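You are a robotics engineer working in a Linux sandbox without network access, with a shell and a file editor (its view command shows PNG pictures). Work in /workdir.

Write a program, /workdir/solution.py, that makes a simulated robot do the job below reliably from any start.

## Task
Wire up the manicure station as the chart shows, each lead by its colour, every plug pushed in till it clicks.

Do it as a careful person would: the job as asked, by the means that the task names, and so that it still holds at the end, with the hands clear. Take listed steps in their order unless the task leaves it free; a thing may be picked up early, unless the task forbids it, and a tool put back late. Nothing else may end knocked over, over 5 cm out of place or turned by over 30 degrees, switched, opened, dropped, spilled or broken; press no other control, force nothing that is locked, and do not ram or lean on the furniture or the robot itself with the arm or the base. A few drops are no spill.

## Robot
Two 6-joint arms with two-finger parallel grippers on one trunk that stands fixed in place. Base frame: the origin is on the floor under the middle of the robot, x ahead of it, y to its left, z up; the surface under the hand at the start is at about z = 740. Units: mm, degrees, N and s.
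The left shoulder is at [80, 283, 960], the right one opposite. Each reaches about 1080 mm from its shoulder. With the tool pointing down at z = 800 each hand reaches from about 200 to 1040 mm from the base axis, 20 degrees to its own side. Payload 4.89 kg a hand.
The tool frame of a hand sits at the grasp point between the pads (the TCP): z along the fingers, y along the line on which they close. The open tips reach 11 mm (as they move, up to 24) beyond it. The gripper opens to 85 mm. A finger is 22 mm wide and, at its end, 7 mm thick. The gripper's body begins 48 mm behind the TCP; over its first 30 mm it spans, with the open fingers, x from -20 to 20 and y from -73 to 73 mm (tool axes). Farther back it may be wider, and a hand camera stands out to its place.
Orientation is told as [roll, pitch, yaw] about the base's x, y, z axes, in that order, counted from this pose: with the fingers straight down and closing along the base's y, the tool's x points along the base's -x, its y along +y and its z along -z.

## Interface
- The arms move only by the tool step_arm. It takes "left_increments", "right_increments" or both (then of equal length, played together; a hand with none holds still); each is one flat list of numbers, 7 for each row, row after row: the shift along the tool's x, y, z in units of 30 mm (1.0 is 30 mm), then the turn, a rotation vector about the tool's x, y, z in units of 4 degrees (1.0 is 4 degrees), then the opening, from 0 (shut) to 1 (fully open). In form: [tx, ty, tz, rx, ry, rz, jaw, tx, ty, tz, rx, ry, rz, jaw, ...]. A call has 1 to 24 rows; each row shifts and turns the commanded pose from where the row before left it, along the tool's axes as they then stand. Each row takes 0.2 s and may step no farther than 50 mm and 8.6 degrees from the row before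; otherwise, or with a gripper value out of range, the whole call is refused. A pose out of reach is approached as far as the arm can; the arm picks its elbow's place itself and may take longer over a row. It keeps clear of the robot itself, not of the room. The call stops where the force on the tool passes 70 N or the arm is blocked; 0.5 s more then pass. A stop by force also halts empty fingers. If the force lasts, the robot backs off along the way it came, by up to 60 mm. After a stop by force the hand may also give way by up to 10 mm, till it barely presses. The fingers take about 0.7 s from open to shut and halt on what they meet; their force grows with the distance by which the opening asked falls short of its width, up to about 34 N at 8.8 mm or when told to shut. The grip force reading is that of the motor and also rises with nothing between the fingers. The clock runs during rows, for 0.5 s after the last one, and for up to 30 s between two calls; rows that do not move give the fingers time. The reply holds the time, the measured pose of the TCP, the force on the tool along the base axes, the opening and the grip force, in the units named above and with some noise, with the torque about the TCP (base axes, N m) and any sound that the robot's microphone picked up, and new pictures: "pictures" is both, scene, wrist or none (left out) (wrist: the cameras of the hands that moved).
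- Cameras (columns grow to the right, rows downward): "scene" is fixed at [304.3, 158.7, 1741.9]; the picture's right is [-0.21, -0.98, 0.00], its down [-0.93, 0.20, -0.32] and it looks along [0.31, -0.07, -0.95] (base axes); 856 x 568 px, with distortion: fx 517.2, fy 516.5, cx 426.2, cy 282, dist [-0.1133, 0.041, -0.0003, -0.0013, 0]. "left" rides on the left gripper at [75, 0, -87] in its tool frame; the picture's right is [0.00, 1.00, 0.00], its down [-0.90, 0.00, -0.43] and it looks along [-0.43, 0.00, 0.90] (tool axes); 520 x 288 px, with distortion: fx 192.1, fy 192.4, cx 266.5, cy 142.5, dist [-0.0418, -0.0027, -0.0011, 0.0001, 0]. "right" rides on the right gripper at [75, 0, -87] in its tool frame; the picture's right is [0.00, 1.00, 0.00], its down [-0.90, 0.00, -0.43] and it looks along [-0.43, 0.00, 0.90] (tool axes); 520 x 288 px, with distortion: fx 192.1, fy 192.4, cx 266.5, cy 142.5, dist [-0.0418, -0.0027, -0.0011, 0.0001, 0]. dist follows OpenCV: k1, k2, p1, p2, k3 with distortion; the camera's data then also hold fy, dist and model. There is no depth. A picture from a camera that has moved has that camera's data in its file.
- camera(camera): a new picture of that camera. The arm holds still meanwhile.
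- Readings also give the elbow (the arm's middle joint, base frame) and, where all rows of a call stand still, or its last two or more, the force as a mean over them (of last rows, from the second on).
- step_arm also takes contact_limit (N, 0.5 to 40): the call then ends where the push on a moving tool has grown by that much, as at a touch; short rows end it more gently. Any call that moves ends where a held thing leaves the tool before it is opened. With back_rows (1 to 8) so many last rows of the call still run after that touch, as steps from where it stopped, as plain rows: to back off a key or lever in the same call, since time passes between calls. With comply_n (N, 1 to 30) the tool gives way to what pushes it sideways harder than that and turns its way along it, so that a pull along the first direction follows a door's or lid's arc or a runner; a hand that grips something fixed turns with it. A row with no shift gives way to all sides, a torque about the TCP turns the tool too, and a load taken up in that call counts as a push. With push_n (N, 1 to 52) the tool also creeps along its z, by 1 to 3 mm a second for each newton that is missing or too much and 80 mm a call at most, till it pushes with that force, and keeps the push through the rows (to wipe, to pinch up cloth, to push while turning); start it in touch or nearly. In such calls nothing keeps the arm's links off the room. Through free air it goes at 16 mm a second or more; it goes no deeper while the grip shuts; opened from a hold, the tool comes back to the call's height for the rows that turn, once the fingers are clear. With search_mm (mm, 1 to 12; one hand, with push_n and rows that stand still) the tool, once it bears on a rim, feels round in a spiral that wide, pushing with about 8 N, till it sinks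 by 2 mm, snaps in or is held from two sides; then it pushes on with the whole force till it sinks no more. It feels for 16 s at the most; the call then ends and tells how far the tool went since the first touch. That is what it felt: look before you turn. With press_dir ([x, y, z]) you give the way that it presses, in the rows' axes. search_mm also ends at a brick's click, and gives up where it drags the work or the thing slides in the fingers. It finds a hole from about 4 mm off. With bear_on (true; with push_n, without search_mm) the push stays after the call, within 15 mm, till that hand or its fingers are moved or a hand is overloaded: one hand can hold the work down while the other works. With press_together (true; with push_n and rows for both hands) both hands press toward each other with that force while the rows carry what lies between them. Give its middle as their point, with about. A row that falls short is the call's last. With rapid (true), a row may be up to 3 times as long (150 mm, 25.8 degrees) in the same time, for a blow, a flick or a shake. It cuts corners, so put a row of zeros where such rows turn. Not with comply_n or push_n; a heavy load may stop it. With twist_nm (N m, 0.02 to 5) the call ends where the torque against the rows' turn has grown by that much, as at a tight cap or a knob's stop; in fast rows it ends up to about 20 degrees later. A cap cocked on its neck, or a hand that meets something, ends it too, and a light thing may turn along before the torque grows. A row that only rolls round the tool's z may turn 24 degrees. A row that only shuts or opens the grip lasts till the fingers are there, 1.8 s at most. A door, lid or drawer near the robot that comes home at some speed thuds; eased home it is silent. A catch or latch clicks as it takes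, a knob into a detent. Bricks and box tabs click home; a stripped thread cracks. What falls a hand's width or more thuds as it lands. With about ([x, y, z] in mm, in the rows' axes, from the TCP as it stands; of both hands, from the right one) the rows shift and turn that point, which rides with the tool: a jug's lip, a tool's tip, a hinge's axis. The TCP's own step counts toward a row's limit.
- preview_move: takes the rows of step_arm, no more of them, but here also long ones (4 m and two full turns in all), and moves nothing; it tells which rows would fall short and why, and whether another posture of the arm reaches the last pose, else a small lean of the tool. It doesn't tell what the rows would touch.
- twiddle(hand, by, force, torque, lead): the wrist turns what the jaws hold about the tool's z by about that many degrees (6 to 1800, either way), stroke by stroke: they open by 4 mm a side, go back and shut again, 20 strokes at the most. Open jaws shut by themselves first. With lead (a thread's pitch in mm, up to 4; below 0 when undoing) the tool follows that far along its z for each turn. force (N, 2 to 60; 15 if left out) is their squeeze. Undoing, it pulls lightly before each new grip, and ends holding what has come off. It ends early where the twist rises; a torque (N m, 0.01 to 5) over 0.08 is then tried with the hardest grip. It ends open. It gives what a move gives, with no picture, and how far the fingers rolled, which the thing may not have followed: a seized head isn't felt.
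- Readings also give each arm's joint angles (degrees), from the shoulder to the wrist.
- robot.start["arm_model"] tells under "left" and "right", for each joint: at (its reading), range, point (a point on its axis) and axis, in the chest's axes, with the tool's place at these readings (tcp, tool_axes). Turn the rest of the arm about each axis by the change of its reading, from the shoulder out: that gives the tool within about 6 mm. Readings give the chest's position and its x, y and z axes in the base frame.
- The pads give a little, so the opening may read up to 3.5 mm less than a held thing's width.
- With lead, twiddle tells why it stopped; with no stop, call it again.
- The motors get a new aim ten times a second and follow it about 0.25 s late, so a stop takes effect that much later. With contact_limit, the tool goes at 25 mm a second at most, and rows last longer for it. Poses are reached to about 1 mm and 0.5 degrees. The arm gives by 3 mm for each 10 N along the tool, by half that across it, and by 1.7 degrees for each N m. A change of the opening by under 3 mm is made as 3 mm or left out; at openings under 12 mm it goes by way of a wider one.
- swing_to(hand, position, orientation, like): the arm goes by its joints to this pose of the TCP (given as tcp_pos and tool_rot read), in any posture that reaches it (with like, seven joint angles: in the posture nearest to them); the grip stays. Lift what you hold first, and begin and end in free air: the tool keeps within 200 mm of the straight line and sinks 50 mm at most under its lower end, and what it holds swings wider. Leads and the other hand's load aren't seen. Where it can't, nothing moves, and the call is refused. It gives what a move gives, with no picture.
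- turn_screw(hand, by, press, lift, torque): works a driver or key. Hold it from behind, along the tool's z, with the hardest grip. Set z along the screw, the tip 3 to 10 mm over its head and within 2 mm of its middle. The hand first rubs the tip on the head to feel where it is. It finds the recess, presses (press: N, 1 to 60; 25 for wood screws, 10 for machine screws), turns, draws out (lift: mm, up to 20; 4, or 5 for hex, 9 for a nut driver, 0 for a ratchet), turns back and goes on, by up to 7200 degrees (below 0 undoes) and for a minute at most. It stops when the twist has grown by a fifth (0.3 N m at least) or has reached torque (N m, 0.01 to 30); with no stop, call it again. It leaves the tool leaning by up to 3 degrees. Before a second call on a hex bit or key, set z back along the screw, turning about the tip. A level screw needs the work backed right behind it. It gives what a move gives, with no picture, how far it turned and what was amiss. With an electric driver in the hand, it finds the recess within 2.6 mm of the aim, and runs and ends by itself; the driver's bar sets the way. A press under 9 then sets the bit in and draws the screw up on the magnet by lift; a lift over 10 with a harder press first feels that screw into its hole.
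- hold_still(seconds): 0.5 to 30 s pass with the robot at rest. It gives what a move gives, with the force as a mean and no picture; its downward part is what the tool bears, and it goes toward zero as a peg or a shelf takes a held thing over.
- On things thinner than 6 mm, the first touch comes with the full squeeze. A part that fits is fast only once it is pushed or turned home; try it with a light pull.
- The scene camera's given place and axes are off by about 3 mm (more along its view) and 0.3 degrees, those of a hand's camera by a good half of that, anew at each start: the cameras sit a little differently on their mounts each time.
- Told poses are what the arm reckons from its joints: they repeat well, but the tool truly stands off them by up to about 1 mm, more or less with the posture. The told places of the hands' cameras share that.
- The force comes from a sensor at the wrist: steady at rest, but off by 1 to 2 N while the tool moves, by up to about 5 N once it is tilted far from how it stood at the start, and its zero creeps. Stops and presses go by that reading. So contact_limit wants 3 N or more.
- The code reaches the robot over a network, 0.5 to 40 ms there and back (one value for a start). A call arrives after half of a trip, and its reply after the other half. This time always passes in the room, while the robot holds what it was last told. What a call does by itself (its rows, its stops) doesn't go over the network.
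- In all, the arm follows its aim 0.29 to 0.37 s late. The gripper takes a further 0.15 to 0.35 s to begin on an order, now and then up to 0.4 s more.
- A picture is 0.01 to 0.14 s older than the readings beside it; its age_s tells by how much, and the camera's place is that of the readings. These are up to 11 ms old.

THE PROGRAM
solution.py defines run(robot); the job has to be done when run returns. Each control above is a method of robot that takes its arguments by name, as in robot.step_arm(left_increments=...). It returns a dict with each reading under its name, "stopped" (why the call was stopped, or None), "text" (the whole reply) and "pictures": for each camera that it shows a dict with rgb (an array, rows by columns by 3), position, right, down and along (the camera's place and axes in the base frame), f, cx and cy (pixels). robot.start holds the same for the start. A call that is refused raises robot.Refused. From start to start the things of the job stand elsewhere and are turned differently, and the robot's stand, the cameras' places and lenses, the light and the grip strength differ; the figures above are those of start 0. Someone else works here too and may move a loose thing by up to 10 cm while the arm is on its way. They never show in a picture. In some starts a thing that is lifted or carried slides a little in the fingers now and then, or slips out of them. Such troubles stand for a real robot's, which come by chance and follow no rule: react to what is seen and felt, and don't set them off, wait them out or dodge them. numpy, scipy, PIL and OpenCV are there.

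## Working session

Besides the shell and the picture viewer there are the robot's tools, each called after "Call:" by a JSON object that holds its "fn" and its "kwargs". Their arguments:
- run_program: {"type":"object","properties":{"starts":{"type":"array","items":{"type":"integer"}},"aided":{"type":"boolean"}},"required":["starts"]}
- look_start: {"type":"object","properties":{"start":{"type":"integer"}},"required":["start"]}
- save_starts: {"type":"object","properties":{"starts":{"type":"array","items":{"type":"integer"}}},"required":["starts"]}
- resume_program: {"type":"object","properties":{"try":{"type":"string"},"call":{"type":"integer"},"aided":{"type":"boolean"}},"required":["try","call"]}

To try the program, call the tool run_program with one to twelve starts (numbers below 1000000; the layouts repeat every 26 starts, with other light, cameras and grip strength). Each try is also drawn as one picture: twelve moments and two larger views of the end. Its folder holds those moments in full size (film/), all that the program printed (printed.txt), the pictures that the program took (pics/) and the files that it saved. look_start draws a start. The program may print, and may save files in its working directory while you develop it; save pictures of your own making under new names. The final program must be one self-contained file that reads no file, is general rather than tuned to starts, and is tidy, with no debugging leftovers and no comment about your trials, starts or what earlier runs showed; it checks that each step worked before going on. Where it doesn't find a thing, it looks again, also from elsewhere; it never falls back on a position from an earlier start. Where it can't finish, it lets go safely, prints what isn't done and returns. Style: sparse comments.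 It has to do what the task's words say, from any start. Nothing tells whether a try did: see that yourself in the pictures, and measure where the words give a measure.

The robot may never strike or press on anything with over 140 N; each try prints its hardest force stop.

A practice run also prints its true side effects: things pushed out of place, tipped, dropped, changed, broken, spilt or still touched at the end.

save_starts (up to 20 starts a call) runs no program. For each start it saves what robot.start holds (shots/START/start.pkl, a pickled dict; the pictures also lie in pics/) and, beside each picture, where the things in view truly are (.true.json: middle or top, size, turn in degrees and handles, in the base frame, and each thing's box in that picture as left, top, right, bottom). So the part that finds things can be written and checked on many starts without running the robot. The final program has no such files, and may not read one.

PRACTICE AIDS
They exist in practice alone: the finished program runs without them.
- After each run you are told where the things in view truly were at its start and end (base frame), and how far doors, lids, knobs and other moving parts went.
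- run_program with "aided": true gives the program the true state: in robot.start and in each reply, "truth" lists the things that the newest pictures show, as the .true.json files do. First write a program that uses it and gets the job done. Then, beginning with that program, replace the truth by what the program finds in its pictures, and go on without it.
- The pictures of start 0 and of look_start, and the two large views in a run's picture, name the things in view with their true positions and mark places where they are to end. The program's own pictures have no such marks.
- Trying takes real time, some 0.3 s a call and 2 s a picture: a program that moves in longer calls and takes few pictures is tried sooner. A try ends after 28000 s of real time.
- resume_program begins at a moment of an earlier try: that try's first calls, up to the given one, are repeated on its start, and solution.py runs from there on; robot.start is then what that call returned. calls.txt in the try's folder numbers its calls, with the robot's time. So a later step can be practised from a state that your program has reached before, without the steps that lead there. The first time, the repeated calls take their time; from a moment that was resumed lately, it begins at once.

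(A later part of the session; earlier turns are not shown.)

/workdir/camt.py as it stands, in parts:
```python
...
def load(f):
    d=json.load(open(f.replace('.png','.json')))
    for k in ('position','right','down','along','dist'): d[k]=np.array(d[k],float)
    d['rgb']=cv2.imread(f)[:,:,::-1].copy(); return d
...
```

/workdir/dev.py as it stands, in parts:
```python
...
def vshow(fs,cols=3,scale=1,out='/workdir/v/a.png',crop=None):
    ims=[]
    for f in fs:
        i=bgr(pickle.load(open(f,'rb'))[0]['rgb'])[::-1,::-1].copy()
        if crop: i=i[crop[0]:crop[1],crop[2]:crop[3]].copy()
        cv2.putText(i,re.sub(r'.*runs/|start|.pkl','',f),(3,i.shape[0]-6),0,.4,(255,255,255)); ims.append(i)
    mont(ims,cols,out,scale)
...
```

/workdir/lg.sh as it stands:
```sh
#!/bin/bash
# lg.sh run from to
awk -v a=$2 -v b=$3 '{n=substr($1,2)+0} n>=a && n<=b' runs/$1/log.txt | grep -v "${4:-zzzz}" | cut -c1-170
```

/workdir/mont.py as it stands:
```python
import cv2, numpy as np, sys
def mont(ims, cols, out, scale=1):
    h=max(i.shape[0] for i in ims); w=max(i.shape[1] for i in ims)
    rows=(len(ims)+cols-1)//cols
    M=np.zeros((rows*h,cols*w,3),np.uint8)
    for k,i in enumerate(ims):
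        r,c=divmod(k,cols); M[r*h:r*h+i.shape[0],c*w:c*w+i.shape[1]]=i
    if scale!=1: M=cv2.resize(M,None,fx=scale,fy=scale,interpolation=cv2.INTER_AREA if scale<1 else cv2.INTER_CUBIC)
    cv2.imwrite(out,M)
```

View /workdir/v/a.png

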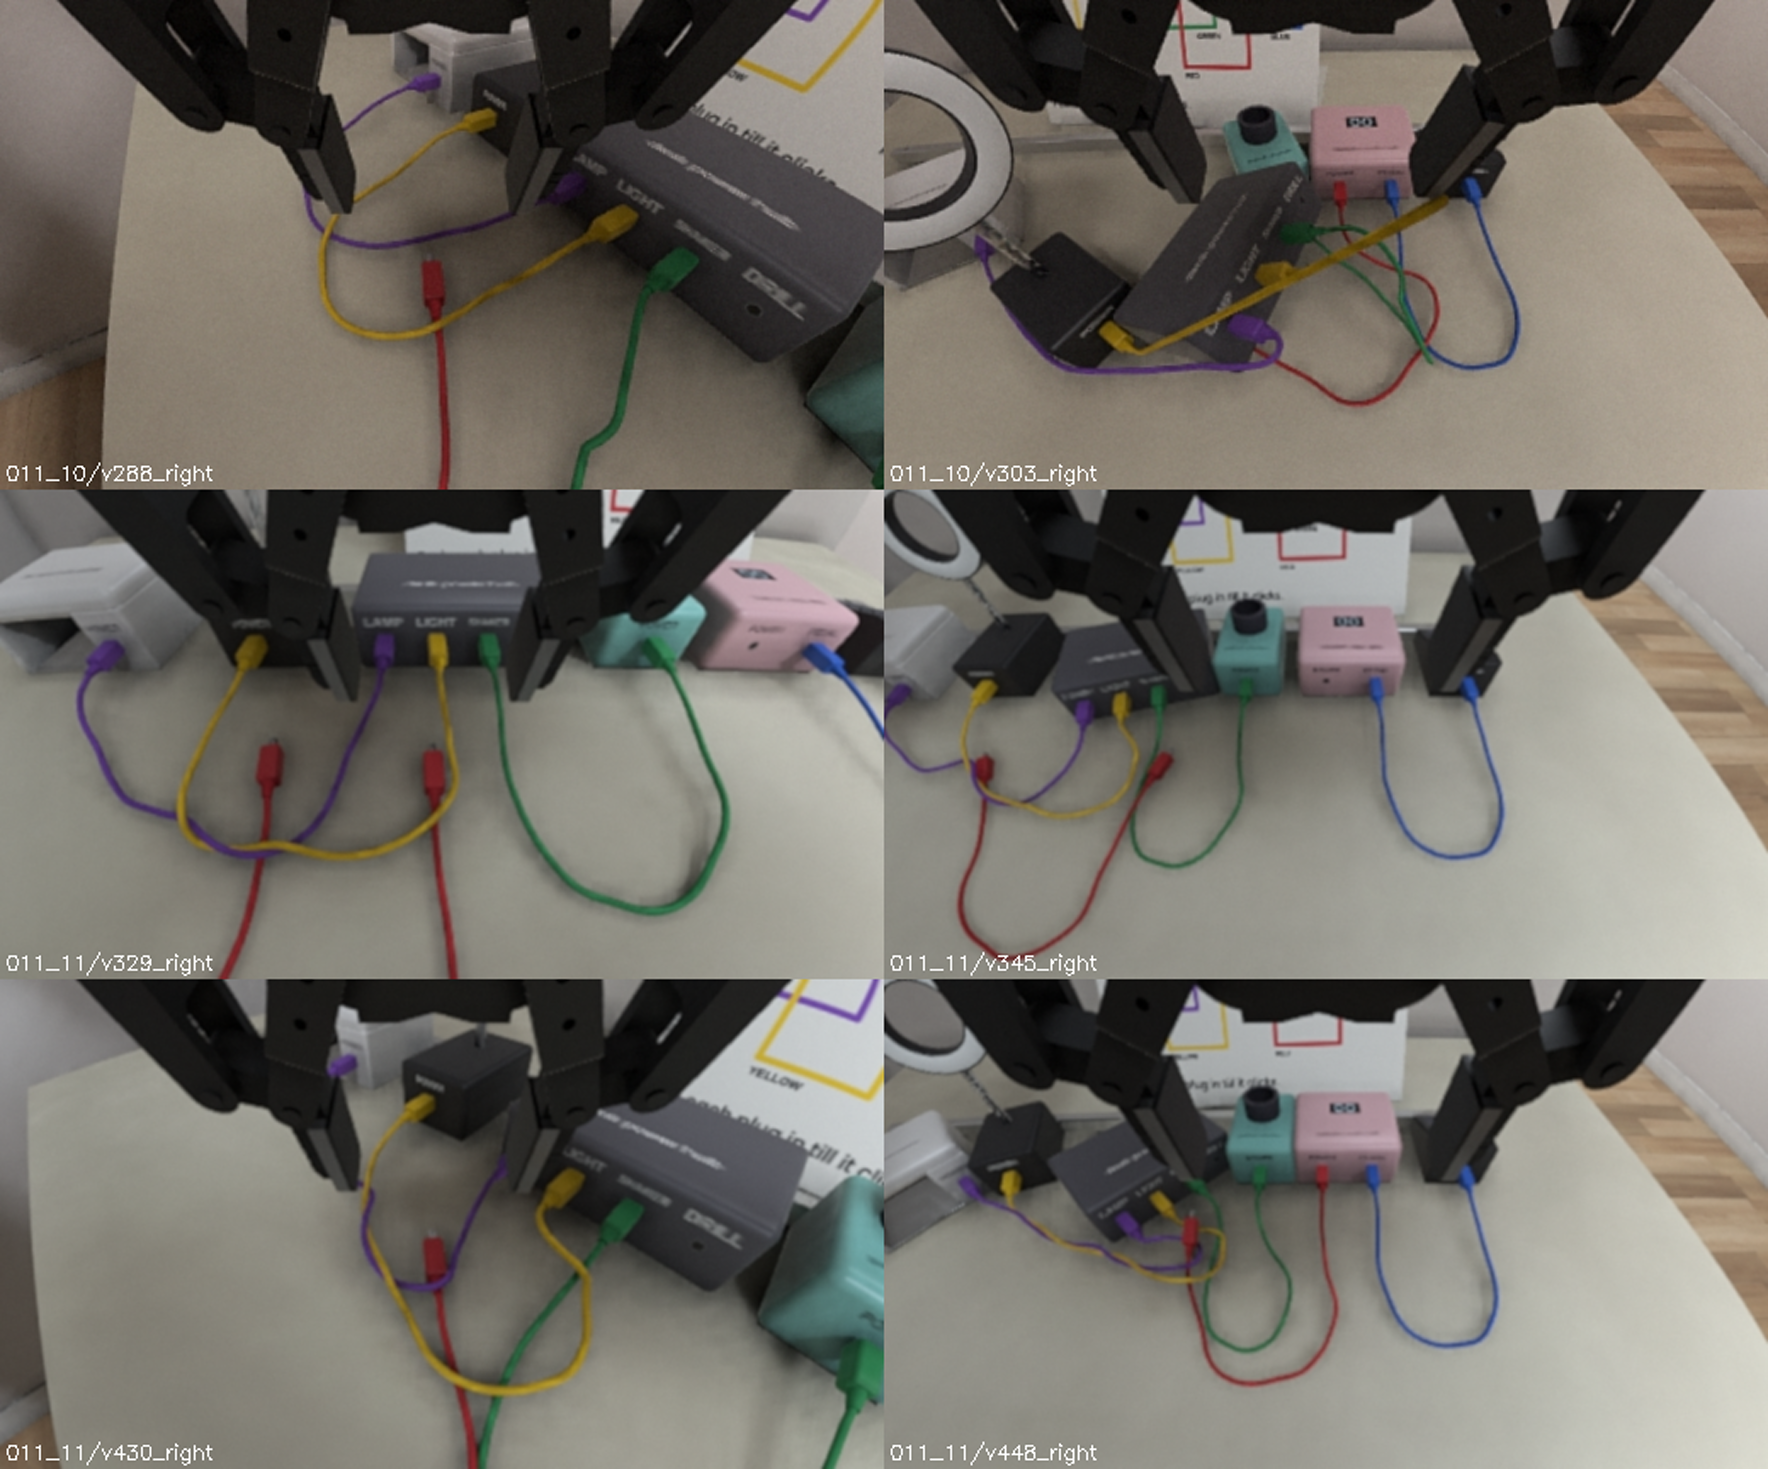

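```bash
cd /workdir && ./lg.sh 011_start0 215 356 " loose " | cut -c1-130; echo; ./lg.sh 011_start7 270 442 " push \| loose " | cut -c1-130
```

```text
[223 t340] job <633.6,262.5 24.1 s0.78> purple curing lamp POWER
[225 t344] inspect curing lamp <752.7,385.8 -1.5 s0.92>
[226 t345] close purple <632.8,262.6 25.6 s0.89>
[226 t345] grips [('loose', 4.7), ('loose', 5.7), ('loose', 5.7), ('loose', 6.2)] 0.0
[226 t345] relay [673.3 306.6 746.5] 0.0
[230 t351] shut 12.8
[239 t364] job <680.6,255.0 10.6 s0.79> purple curing lamp POWER
[241 t368] inspect curing lamp <752.2,385.9 -1.0 s0.92>
[243 t371] close purple <680.6,255.4 11.7 s0.95>
[243 t371] grips [('body', 1.9), ('body', 2.3), ('loose', 4.9), ('loose', 5.9)] 0.0
[246 t376] down body [ 0.3  0.1 -0.5] [ 0.7 -0.1 -0.1]
[247 t377] shut 13.2
[250 t382] seat purple [ 2.3 -1.7 -4.7] 0.97 slid [ 0.3 -0.5 -2.3] 0.93 13.2
[255 t387] push [-10.5   0.6  -0.2] [-13.3   2.7   1.4] 
[256 t388] push [-9.1  1.1  0.4] [-23.6   3.4   4. ] 
[257 t389] push [-8.9  1.2  0.6] [-29.4   2.8   5. ] 
[258 t390] push [-8.8  1.2  0.8] [-34.6   1.6   4.3] 
[259 t392] push [-8.5  1.2  0.9] [-44.    0.9   6.2] 
[262 t397] stopped stopped in row 5 (left hand): the force on the tool changed by as much as was asked; the commanded pose now li
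[265 t401] SETBACK the purple plug missed the curing lamp's socket
[266 t403] job <631.0,134.9 -40.3 s0.84> purple power hub LAMP
[269 t408] inspect power hub <752.8,86.0 -0.0 s0.89>
[270 t411] close purple <631.1,134.2 -41.0 s0.97>
[270 t411] grips [('body', 0.5), ('loose', 4.1), ('loose', 5.1), ('loose', 5.1)] 0.0
[273 t415] down body [-0.3  0.2 -0.2] [0.5 0.2 0.4]
[274 t417] shut 12.8
[277 t422] seat purple [ 3.5 -3.   5.3] 0.95 slid [-1.3  1.3 -3.4] 0.99 13.2
[280 t425] push [-9.  -0.2  0.1] [-10.2   1.1   1. ] 
[281 t426] push [-7.4 -0.1  0.1] [-16.9   2.1   3.1] 
[282 t428] push [-6.  -0.   0.4] [-21.8   0.5   3.6] 
[283 t429] heard snap
[283 t429] push [-2.2  0.1  0.3] [-17.9   0.4   1.4] snap
[288 t436] job <703.9,338.7 27.4 s0.66> purple curing lamp POWER
[290 t441] inspect curing lamp <754.0,402.1 -1.9 s0.88>
[294 t446] pushed curing lamp [751.5 368.9 766.4] [-24.4   4.6   4.6]
[297 t449] inspect curing lamp <753.2,401.8 -0.7 s0.89>
[298 t451] close purple <703.2,338.9 30.3 s0.85>
[298 t451] grips [('loose', 5.9), ('loose', 18.6), ('cable', 29.0), ('cable', 29.2)] 0.0
[298 t451] relay [673.3 358.9 746.5] 0.0
[303 t456] stopped stopped in row 3 (left hand): the force on the tool changed by as much as was asked; the commanded pose now li
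[306 t460] SETBACK something lies under the fingers
[307 t462] job <699.6,340.9 31.3 s0.75> purple curing lamp POWER
[310 t468] inspect curing lamp <752.8,401.9 -0.5 s0.89>
[311 t470] close purple <699.2,341.9 32.8 s0.91>
[311 t470] grips [('loose', 4.9), ('loose', 5.9), ('loose', 6.6), ('cable', 29.1)] 0.0
[311 t470] relay [673.3 365.9 746.5] 0.0
[316 t476] shut 13.2
[325 t490] job <700.1,346.2 21.9 s0.78> purple curing lamp POWER
[327 t494] inspect curing lamp <753.0,401.7 -0.7 s0.89>
[328 t496] close purple <700.0,346.8 21.5 s0.95>
[328 t496] grips [('body', 1.9), ('body', 2.3), ('loose', 4.8), ('loose', 5.8)] 0.0
[332 t501] stopped stopped in row 6 (left hand): the force on the tool changed by as much as was asked; the commanded pose now li
[332 t501] down body [-0.3 -0.4  2. ] [ 0.5 -0.1  2.4]
[333 t502] shut 12.8
[336 t507] seat purple [-2.  -0.6 -6. ] 0.99 slid [ 1.6 -1.5 -2.5] 0.97 12.8
[340 t511] push [-6.5  0.1  1.7] [-2.6  0.3  2.9] 
[341 t512] push [-3.7  0.1  1.6] [-13.8   0.8   5. ] 
[342 t514] push [-3.4  0.1  1.8] [-19.1   1.    4.1] 
[343 t515] push [-2.2  0.6  1.6] [-23.3   0.3   5. ] 
[344 t516] push [-1.1  0.2  1.4] [-28.    0.9   4. ] 
[345 t517] push [-1.   0.2  1.5] [-34.5   1.3   3.7] 
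[346 t518] push [-0.6  0.4  1.6] [-42.3   0.7   4.6] 
[348 t523] stopped stopped in row 17 (left hand): the force on the tool changed by as much as was asked; the commanded pose now l
[354 t530] inspect curing lamp <778.0,403.6 -11.0 s0.33>
[354 t530] SETBACK the curing lamp is not where it was

[273 t419] job <813.4,269.8 -175.8 s0.52> yellow power hub LIGHT
[276 t425] inspect power hub <902.2,39.0 -0.0 s0.85>
[277 t428] close yellow <816.4,273.3 16.0 s0.51>
[278 t431] close yellow <816.0,271.6 18.3 s0.88>
[278 t431] grips [('body', 2.0), ('body', 2.4), ('loose', 5.0), ('loose', 6.0)] 0.0
[282 t436] down body [-0.3  0.   0.2] [-1.2 -0.8 -0.2]
[283 t437] shut 12.9
[286 t444] seat yellow [ 3.1 -2.3 -2.7] 0.91 slid [ 0.1 -0.1  1.2] 0.95 12.9
[292 t450] heard snap
[297 t457] job <759.3,291.7 68.9 s0.76> yellow ring light POWER
[299 t463] inspect ring light <899.7,186.5 -0.1 s0.85>
[300 t466] close yellow <760.4,291.2 67.9 s0.94>
[300 t466] grips [('body', 0.0), ('body', 0.5), ('loose', 4.0), ('loose', 5.0)] 0.0
[306 t472] SETBACK the left arm does not reach its aim
[307 t476] job <757.3,291.3 71.6 s0.76> yellow ring light POWER
[309 t481] inspect ring light <899.5,186.1 2.3 s0.86>
[315 t488] pushed ring light [900.9 189.5 766.9] [-31.    3.3   5.9]
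[319 t493] inspect ring light <899.8,189.8 -11.0 s0.74>
[324 t501] pushed ring light [901.8 154.3 765.6] [-24.7   4.2   4.5]
[327 t504] inspect ring light <900.0,187.9 -7.3 s0.76>
[333 t511] pushed ring light [901.7 158.9 765.8] [-34.4   6.6   6.3]
[336 t515] inspect ring light <899.6,187.3 -6.2 s0.78>
[337 t518] close yellow <758.2,291.6 72.0 s0.95>
[337 t518] grips [('body', 0.0), ('body', 0.5), ('loose', 4.0), ('loose', 5.0)] 0.0
[337 t518] relay [806.4 267.6 746.5] 0.0
[339 t520] stopped stopped in row 1 (left hand): the force on the tool passed its limit at 70 N (the readings are from after the 
[342 t524] SETBACK the left arm was stopped: stopped in row 1 (left hand): the force on the tool passed its limit at 70 N (the rea
[343 t528] job <756.7,291.6 72.0 s0.76> yellow ring light POWER
[345 t533] inspect ring light <899.5,187.5 -5.1 s0.82>
[351 t541] pushed ring light [900.4 179.9 763.9] [-27.7   5.4   1.8]
[354 t545] inspect ring light <899.6,187.3 -6.3 s0.83>
[360 t552] pushed ring light [901.5 159.6 765.8] [-28.8   6.8   5.7]
[363 t556] inspect ring light <899.3,186.5 -6.5 s0.76>
[369 t565] pushed ring light [901.5 158.2 764.1] [-26.1   6.1   4. ]
[372 t568] inspect ring light <899.4,186.5 -6.2 s0.78>
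[373 t571] close yellow <758.1,291.2 71.5 s0.94>
[373 t571] grips [('body', 0.0), ('body', 0.5), ('loose', 4.0), ('loose', 5.0)] 0.0
[373 t571] relay [802.4 259.2 746.5] 0.0
[376 t574] stopped stopped in row 1 (left hand): the force on the tool passed its limit at 70 N (the readings are from after the 
[379 t578] SETBACK the left arm was stopped: stopped in row 1 (left hand): the force on the tool passed its limit at 70 N (the rea
[380 t581] job <757.4,291.4 72.1 s0.75> yellow ring light POWER
[383 t588] inspect ring light <901.2,190.4 -13.3 s0.68>
[389 t596] pushed ring light [901.2 168.4 763.5] [-26.5   5.2   1.2]
[392 t599] inspect ring light <900.1,188.2 -17.0 s0.61>
[400 t609] pushed ring light [907. 141. 766.] [-26.3   2.6   5.9]
[404 t613] inspect ring light <901.5,181.2 17.0 s0.62>
[408 t618] SETBACK the left arm does not reach its aim
[409 t622] job <729.2,306.5 84.1 s0.78> yellow ring light POWER
[412 t628] inspect ring light <900.6,187.7 2.0 s0.87>
[417 t634] pushed ring light [901.9 192.8 765.7] [-29.2   7.3   5. ]
[420 t638] inspect ring light <901.8,191.5 0.2 s0.89>
[421 t640] close yellow <730.5,305.5 83.0 s0.91>
[421 t640] grips [('body', 0.0), ('body', 0.5), ('loose', 4.1), ('loose', 5.1)] 0.0
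[425 t645] down body [-0.3 -0.  -0.2] [-1.1 -0.2  1.2]
[426 t646] shut 13.1
[429 t653] heard pop
[430 t655] seat yellow [ 2.5 -3.  -1.4] 0.97 slid [ 2.6 -0.7  3.9] 0.96 12.9
[436 t661] heard snap
[442 t669] inspect curing lamp <916.8,344.3 2.4 s0.37>
[442 t669] SETBACK the curing lamp is not where it was
```

```bash
cd /workdir && python -c "
from dev import *
g=lambda d,n,s='*': glob.glob(f'runs/{d}/v{n:03d}_{s}.pkl')[0]
a='011_start0';b='011_start7'
vshow([g(a,226),g(a,241),g(a,250),g(a,290),g(a,336),g(a,354),g(b,300),g(b,309),g(b,319),g(b,392),g(b,421),g(b,430)],3,1.2)
for n in (241,250,266): print(n,[ (t['name'],t['centre'],t['yaw']) for t in pickle.load(open(f'runs/{a}/t{n}.pkl','rb')) if 'lamp' in t['name'] or 'purple plug' in t['name']])
"; ./lg.sh 011_start1 270 345 " push \| loose " | cut -c1-130
```

```text
241 [('purple plug', [680.0, 255.0, 748.0], -79.0), ('purple plug', [623.0, 139.0, 746.0], -96.0), ('mini curing lamp', [805.0, 385.0, 778.0], -90.0)]
250 [('purple plug', [705.0, 340.0, 772.0], -91.0), ('purple plug', [630.0, 134.0, 746.0], -127.0), ('mini curing lamp', [805.0, 397.0, 778.0], -91.0)]
266 [('purple plug', [702.0, 340.0, 751.0], -62.0), ('purple plug', [631.0, 134.0, 746.0], -130.0)]
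[270 t412] seat red [ 0.6 -1.3 -3.2] 0.98 slid [ 1.5 -0.5  1. ] 0.98 12.8
[276 t419] heard snap
[281 t427] job <653.3,48.0 -11.2 s0.80> purple power hub LAMP
[283 t431] inspect power hub <850.4,89.3 0.1 s0.83>
[285 t434] close purple <651.1,48.0 -11.9 s0.96>
[285 t434] grips [('loose', 4.8), ('loose', 5.1), ('loose', 5.8), ('cable', 6.9)] 22.0
[285 t434] relay [712.1 128.  746.5] 22.0
[289 t441] shut 12.8
[298 t455] job <712.4,127.1 5.1 s0.81> purple curing lamp POWER
[302 t461] stopped stopped in row 2 (left hand): the force on the tool passed its limit at 78 N (the readings are from after the 
[302 t461] SETBACK the left arm was stopped: stopped in row 2 (left hand): the force on the tool passed its limit at 78 N (the rea
[303 t464] job <723.1,76.3 -27.4 s0.83> purple power hub LAMP
[306 t470] inspect power hub <850.8,89.3 0.2 s0.85>
[307 t472] close purple <723.5,76.8 -24.3 s0.93>
[307 t472] grips [('loose', 4.8), ('loose', 5.8), ('loose', 6.6), ('cable', 6.9)] 22.0
[307 t472] relay [724.1 180.8 746.5] 22.0
[310 t476] stopped stopped in row 6 (left hand): the force on the tool changed by as much as was asked; the commanded pose now li
[313 t480] SETBACK something lies under the fingers
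[314 t483] job <725.7,80.5 -25.2 s0.82> purple power hub LAMP
[316 t488] inspect power hub <850.2,89.2 0.6 s0.87>
[317 t490] close purple <725.8,80.6 -23.4 s0.96>
[317 t490] grips [('body', 1.9), ('body', 2.3), ('loose', 4.9), ('loose', 5.8)] 22.0
[320 t495] down body [ 0.2 -0.4  0.7] [ 0.7 -0.3 -0.5]
[321 t496] shut 13.2
[325 t502] seat purple [ 3.1 -3.5  1.2] 0.96 slid [ 0.1  0.6 -1.4] 0.98 13.2
[330 t508] heard snap
[335 t517] job <751.9,188.6 86.0 s0.83> purple curing lamp POWER
[339 t524] stopped stopped in row 2 (left hand): the force on the tool passed its limit at 80 N (the readings are from after the 
[339 t524] SETBACK the left arm was stopped: stopped in row 2 (left hand): the force on the tool passed its limit at 80 N (the rea
[340 t527] job <752.6,188.8 84.9 s0.84> purple curing lamp POWER
[344 t534] stopped stopped in row 2 (left hand): the force on the tool passed its limit at 83 N (the readings are from after the 
[344 t534] SETBACK the left arm was stopped: stopped in row 2 (left hand): the force on the tool passed its limit at 83 N (the rea
[345 t536] job <753.1,188.8 84.5 s0.83> purple curing lamp POWER
```

View /workdir/v/a.png

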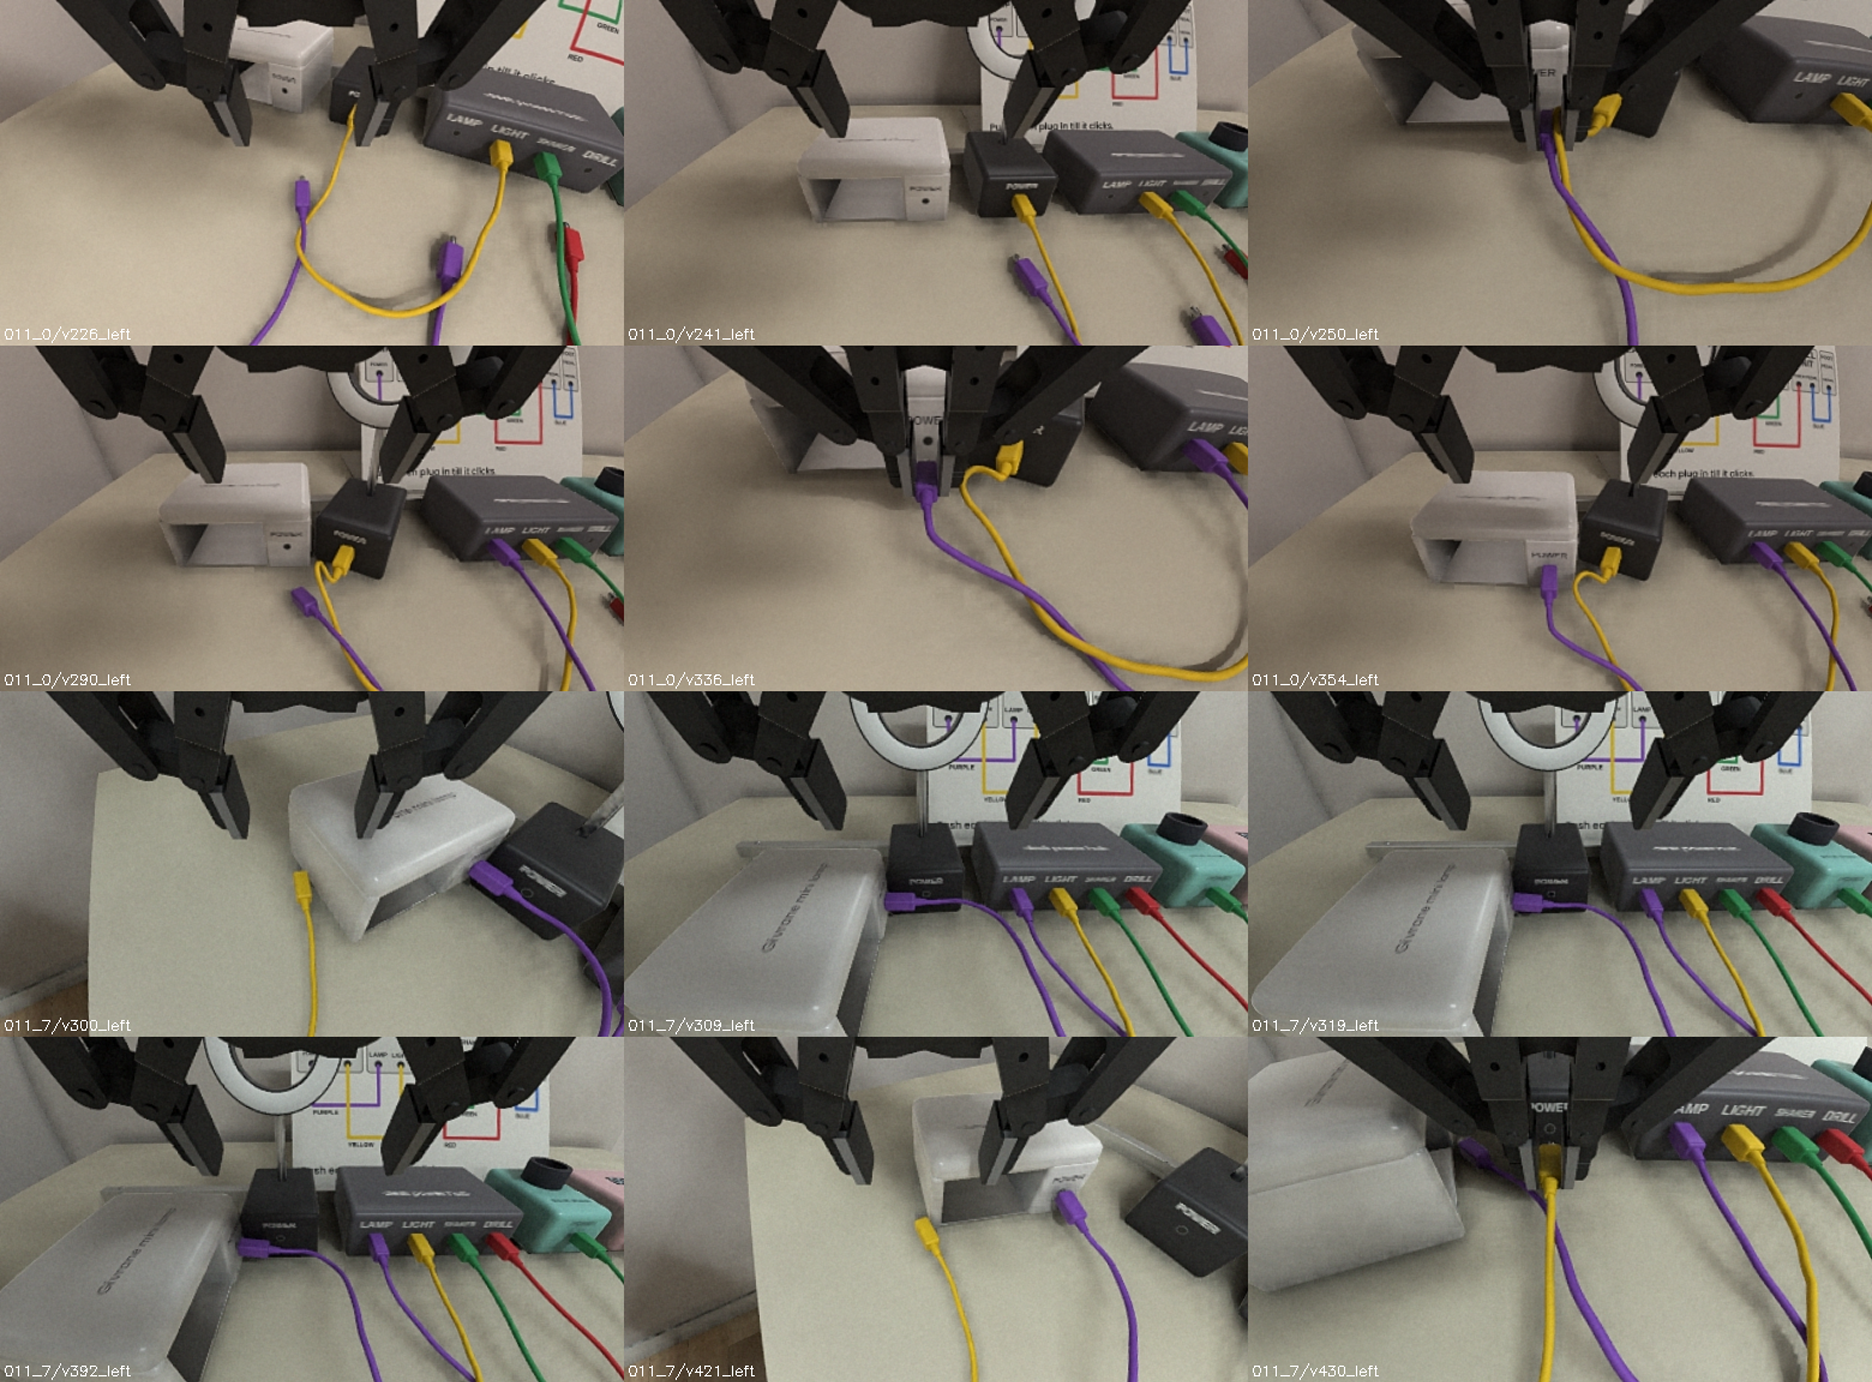

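```bash
cd /workdir && cat > st.py <<'E'
import re,glob,sys,numpy as np
np.set_printoptions(precision=1,suppress=True)
S=[]
for d in sorted(glob.glob(sys.argv[1])):
    out=[];mx=0;job=''
    for l in open(d+'/log.txt'):
        if ' job ' in l: job=l.split('> ')[1].strip(); mx=0
        m=re.search(r' push \[(.*?)\] \[(.*?)\] (.*)',l)
        if m:
            f=-float(m[2].split()[0]); mx=max(mx,f)
            if 'snap' in m[3]: out.append(f'{job[0]}{job.split()[-2][0]}{mx:.0f}')
        m=re.search(r'\[(\d+) .* seat (\w+) \[(.*?)\] (\S+) slid \[(.*?)\] (\S+)',l)
        if m: S.append((d[5:],m[1],m[2],np.array(m[3].split(),float),float(m[4]),np.array(m[5].split(),float),float(m[6])))
    print(d[5:],' '.join(out))
A=np.array([s[3] for s in S]);B=np.array([s[5] for s in S])
print('first',A.mean(0),A.std(0),'slid',B.mean(0),B.std(0),len(S))
for s in S:
    if abs(s[5][0])>2.8 or abs(s[5][1])>2.2 or abs(s[5][2])>6 or min(s[4],s[6])<0.88: print(*s)
E
python st.py 'runs/011*'; ./lg.sh 011_start7 18 36 " push \| loose " | cut -c1-130; ./lg.sh 011_start5 225 330 " push \| loose \|shut\|down" | cut -c1-130;  ./lg.sh 011_start12 295 316 " loose " | cut -c1-130; grep -h " gap " runs/011*/log.txt | awk '{print $(NF-1),$NF}' | tr '\n' ';'
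```

```text
011_start0 yh16 yl9 bp14 bu11 gh9 gs11 ph22
011_start1 gh12 gs8 yh12 yl11 bu8 bp19 ru10 rh15 ph12
011_start10 bp19 bu15 gs17 gh20 yh14 yl12 pl13 ph16 ru9
011_start11 pl18 ph9 yh9 yl19 bp23 bu8 gh13 gs20 ru18
011_start12 ru10 rh15 pl9 ph18 yh12 yl8 bp19 bu17 gh40 gs17
011_start2 yh20 yl16 gh13 gs14 bp22 bu14 ru20 rh8 pl18 ph23
011_start4 pl8 ph15 bp22 bu16 gh16 gs10 yh14 yl9 ru12 rh17
011_start5 pl20 ph18 yh13 yl16 gh9 gs22 bp12 bu16 ru13 rh11
011_start6 yh14 yl13 bu13 bp10 ru19 rh10 gh16 gs15 ph11 pl21
011_start7 bp15 bu8 pl16 ph15 ru16 rh10 gh18 gs9 yh11 yl11
011_start8 bp8 bu22 yh24 yl20 ru20 rh11 gh14 gs14 ph18 pl18
011_start9 bp14 bu19 ru10 rh14 yh19 yl9 pl8 ph12 gh39 gs11
first [ 1.7 -2.1 -0.5] [1.6 1.4 2.8] slid [ 1.  -0.  -0.4] [1.5 1.4 3.3] 117
011_start0 79 yellow [ 1.1 -1.9 -2.7] 0.98 [ 3.4 -0.8  4.8] 0.97
011_start1 82 green [ 3.8 -4.3  0.3] 0.95 [ 2.9  1.  -0.5] 0.93
011_start1 104 yellow [ 2.9 -3.3  7.5] 0.97 [ 0.8  0.3 -7.8] 0.97
011_start1 129 yellow [-0.2 -0.2 -3.5] 0.98 [ 4.2 -3.2  5.1] 0.97
011_start10 146 green [ 1.6 -1.2 -1.3] 0.95 [ 2.9 -1.6  2.3] 0.97
011_start10 191 yellow [-0.5  0.1 -1.9] 0.98 [ 4.3 -3.2  4.7] 0.96
011_start10 212 purple [-0.9 -0.1 -3. ] 0.99 [ 3.7 -2.5  2.3] 0.96
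011_start11 209 blue [-2.4  0.6 -5.4] 0.98 [ 3.1 -1.2  0.3] 0.96
011_start11 235 blue [-1.8  0.6 -5.5] 0.98 [ 3.6 -1.8 -3.6] 0.95
011_start12 149 yellow [-0.7  1.2 -2.9] 0.97 [ 4.3 -4.3  2.7] 0.97
011_start12 188 yellow [-2.   0.8 -2.9] 0.99 [ 3.3 -3.2  1.6] 0.97
011_start2 74 yellow [-0.1 -1.  -3.7] 0.98 [ 3.4 -2.3  5.6] 0.97
011_start2 185 red [ 1.3 -2.7  3.1] 0.98 [-1.1  1.5 -6.5] 0.96
011_start4 223 yellow [-2.   2.  -4.1] 0.96 [ 4.5 -4.2  4.5] 0.96
011_start4 300 red [ 2.6 -2.9 -2.4] 0.98 [-1.8  2.3  4.2] 0.96
011_start5 150 yellow [-1.4  0.3 -5.3] 0.98 [ 4.1 -3.   8.3] 0.97
011_start5 219 blue [ 1.4 -2.3  3.6] 0.91 [ 3.4 -0.5 -3.7] 0.94
011_start5 294 red [ 1.4 -2.5  0.5] 0.77 [ 1.6 -0.4 -0.9] 0.82
011_start6 74 yellow [-0.9  0.2 -2.1] 0.99 [ 3.6 -2.6  4.2] 0.98
011_start6 97 blue [ 3.  -3.2  0.9] 0.9 [ 0.1  0.5 -7.5] 0.89
011_start6 123 blue [ 5.4 -5.4  1.2] 0.92 [-2.4  4.  -3.6] 0.94
011_start7 81 blue [ 3.6 -2.9  1.2] 0.96 [ 0.8 -0.  -7.1] 0.91
011_start7 115 purple [ 4.1 -3.5  3.1] 0.97 [-0.8  0.9 -6.1] 0.97
011_start7 160 red [-0.3 -0.5 -1. ] 0.95 [ 3.2 -1.9 -1.5] 0.93
011_start7 227 green [ 3.3 -3.5 -4.1] 0.91 [0.9 0.6 6.1] 0.93
011_start8 87 blue [-0.8  0.1 -2.1] 0.97 [ 3.8 -2.8 -2.2] 0.96
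011_start9 62 blue [ 0.8 -1.1 -0.8] 0.96 [ 3.2 -1.6 -2.9] 0.94
011_start9 150 yellow [-0.3 -0.2 -3.9] 0.98 [ 4.8 -3.1  5.8] 0.95
[21 t41] pushed polish shaker [ 901.6 -115.1  765.7] [-28.   -4.    4.1]
[24 t44] inspect polish shaker <900.6,-115.8 -0.3 s0.93>
[27 t50] inspect foot pedal <867.9,-378.1 -3.4 s0.39>
[27 t50] SETBACK the foot pedal is not where it was
[30 t56] device curing lamp <900.4,338.2 1.5 s0.74>
[30 t56] device ring light <901.0,194.7 -0.2 s0.80>
[30 t56] device power hub <901.4,39.9 0.0 s0.79>
[30 t56] device polish shaker <902.0,-116.4 -0.2 s0.64>
[30 t56] device drill unit <901.6,-244.3 -0.1 s0.61>
[30 t56] device foot pedal <887.4,-377.8 0.8 s0.61>
[30 t56] rail 900.3611785570967
[32 t67] inspect foot pedal <886.8,-379.6 0.2 s0.84>
[226 t350] heard snap
[231 t357] job <755.8,-226.5 12.1 s0.77> blue drill unit PEDAL
[233 t361] inspect drill unit <851.1,-190.4 0.3 s0.93>
[234 t362] close blue <755.9,-225.6 13.7 s0.93>
[234 t362] grips [('body', 0.0), ('body', 0.5), ('loose', 4.2), ('loose', 5.2)] 0.0
[242 t373] seat blue [ 3.  -3.7  1.8] 0.92 slid [ 0.3  1.2 -5.9] 0.88 12.8
[250 t383] heard snap
[256 t392] job <805.1,58.4 3.8 s0.76> red drill unit POWER
[258 t395] inspect drill unit <851.2,-189.9 0.4 s0.90>
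[259 t397] close red <806.7,59.2 1.9 s0.96>
[259 t397] grips [('loose', 5.0), ('loose', 6.0), ('loose', 6.0), ('loose', 6.8)] 0.0
[259 t397] relay [770.3  19.2 746.5] 0.0
[266 t406] SETBACK the right arm does not reach its aim
[267 t408] job <805.0,58.1 4.5 s0.75> red drill unit POWER
[270 t412] inspect drill unit <851.1,-189.8 0.4 s0.90>
[271 t414] close red <806.5,58.8 2.4 s0.94>
[271 t414] grips [('loose', 5.0), ('loose', 6.0), ('loose', 6.0), ('loose', 6.7)] 0.0
[271 t414] relay [770.3  18.8 746.5] 0.0
[275 t419] stopped stopped in row 4 (right hand): the force on the tool changed by as much as was asked; the commanded pose now l
[278 t423] SETBACK something lies under the fingers
[279 t425] job <804.7,57.8 5.2 s0.73> red drill unit POWER
[282 t429] inspect drill unit <851.5,-189.7 0.1 s0.91>
[283 t432] close red <806.5,58.8 2.7 s0.93>
[283 t432] grips [('body', 2.0), ('body', 2.5), ('loose', 5.0), ('loose', 6.0)] 0.0
[292 t445] heard pop
[294 t447] seat red [ 1.4 -2.5  0.5] 0.77 slid [ 1.6 -0.4 -0.9] 0.82 12.8
[299 t453] heard snap
[304 t460] job <784.9,110.6 59.6 s0.60> red power hub DRILL
[307 t465] inspect power hub <830.4,98.8 11.1 s0.45>
[307 t465] SETBACK the power hub is not where it was
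[310 t472] device curing lamp <851.5,396.0 0.2 s0.45>
[310 t472] device ring light <851.5,243.3 -0.0 s0.78>
[310 t472] device power hub <835.8,64.5 11.9 s0.75>
[310 t472] device polish shaker <850.8,-67.8 0.3 s0.50>
[310 t472] device drill unit <858.0,-191.0 3.0 s0.68>
[310 t472] device foot pedal <853.2,-331.5 0.5 s0.75>
[310 t472] rail 848.3157895897522
[312 t482] inspect power hub <836.3,65.1 11.2 s0.87>
[315 t489] stopped stopped in row 8 (left hand): the force on the tool changed by as much as was asked; the commanded pose now li
[320 t493] pushed power hub [851.5  82.5 791.3] [-30.2   5.6   7.5]
[323 t496] inspect power hub <851.9,82.8 -0.4 s0.85>
[326 t502] inspect drill unit <852.4,-190.3 0.2 s0.81>
[329 t507] job <785.7,110.3 56.9 s0.50> red power hub DRILL
[295 t452] inspect power hub <802.8,88.4 0.3 s0.87>
[296 t454] close green <690.2,50.5 10.4 s0.94>
[296 t454] grips [('body', 1.8), ('body', 2.3), ('loose', 4.8), ('loose', 5.8)] 0.0
[299 t459] down body [ 0.  -0.5 -0.3] [ 1.5 -0.3  0.9]
[300 t460] shut 12.9
[303 t465] seat green [-0.3  1.1  2.3] 0.98 slid [ 0.  -0.1  1. ] 0.98 12.9
[306 t468] push [-8.7 -0.1 -0.5] [-9.7  1.3  2.5] 
[307 t470] push [-8.5  0.  -0.1] [-27.1   3.4   3. ] 
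[308 t471] push [-8.4  0.1  0. ] [-35.4   2.2   4.2] 
[309 t472] push [-7.1 -0.1 -0.7] [-39.    2.2   2.3] 
[315 t481] SETBACK the green plug missed the power hub's socket
[316 t484] job <759.9,64.7 21.5 s0.75> green power hub SHAKER
5.8 0.96;2.6 0.99;0.4 0.91;1.0 0.97;1.7 0.97;1.7 0.98;2.6 0.99;1.7 0.93;1.8 0.98;2.3 0.96;0.4 0.92;1.7 0.99;0.6 0.86;1.7 0.98;1.4 0.96;1.6 0.98;1.1 0.99;1.2 0.93;1.3 0.97;1.6 0.96;0.8 0.92;2.6 0.95;
```

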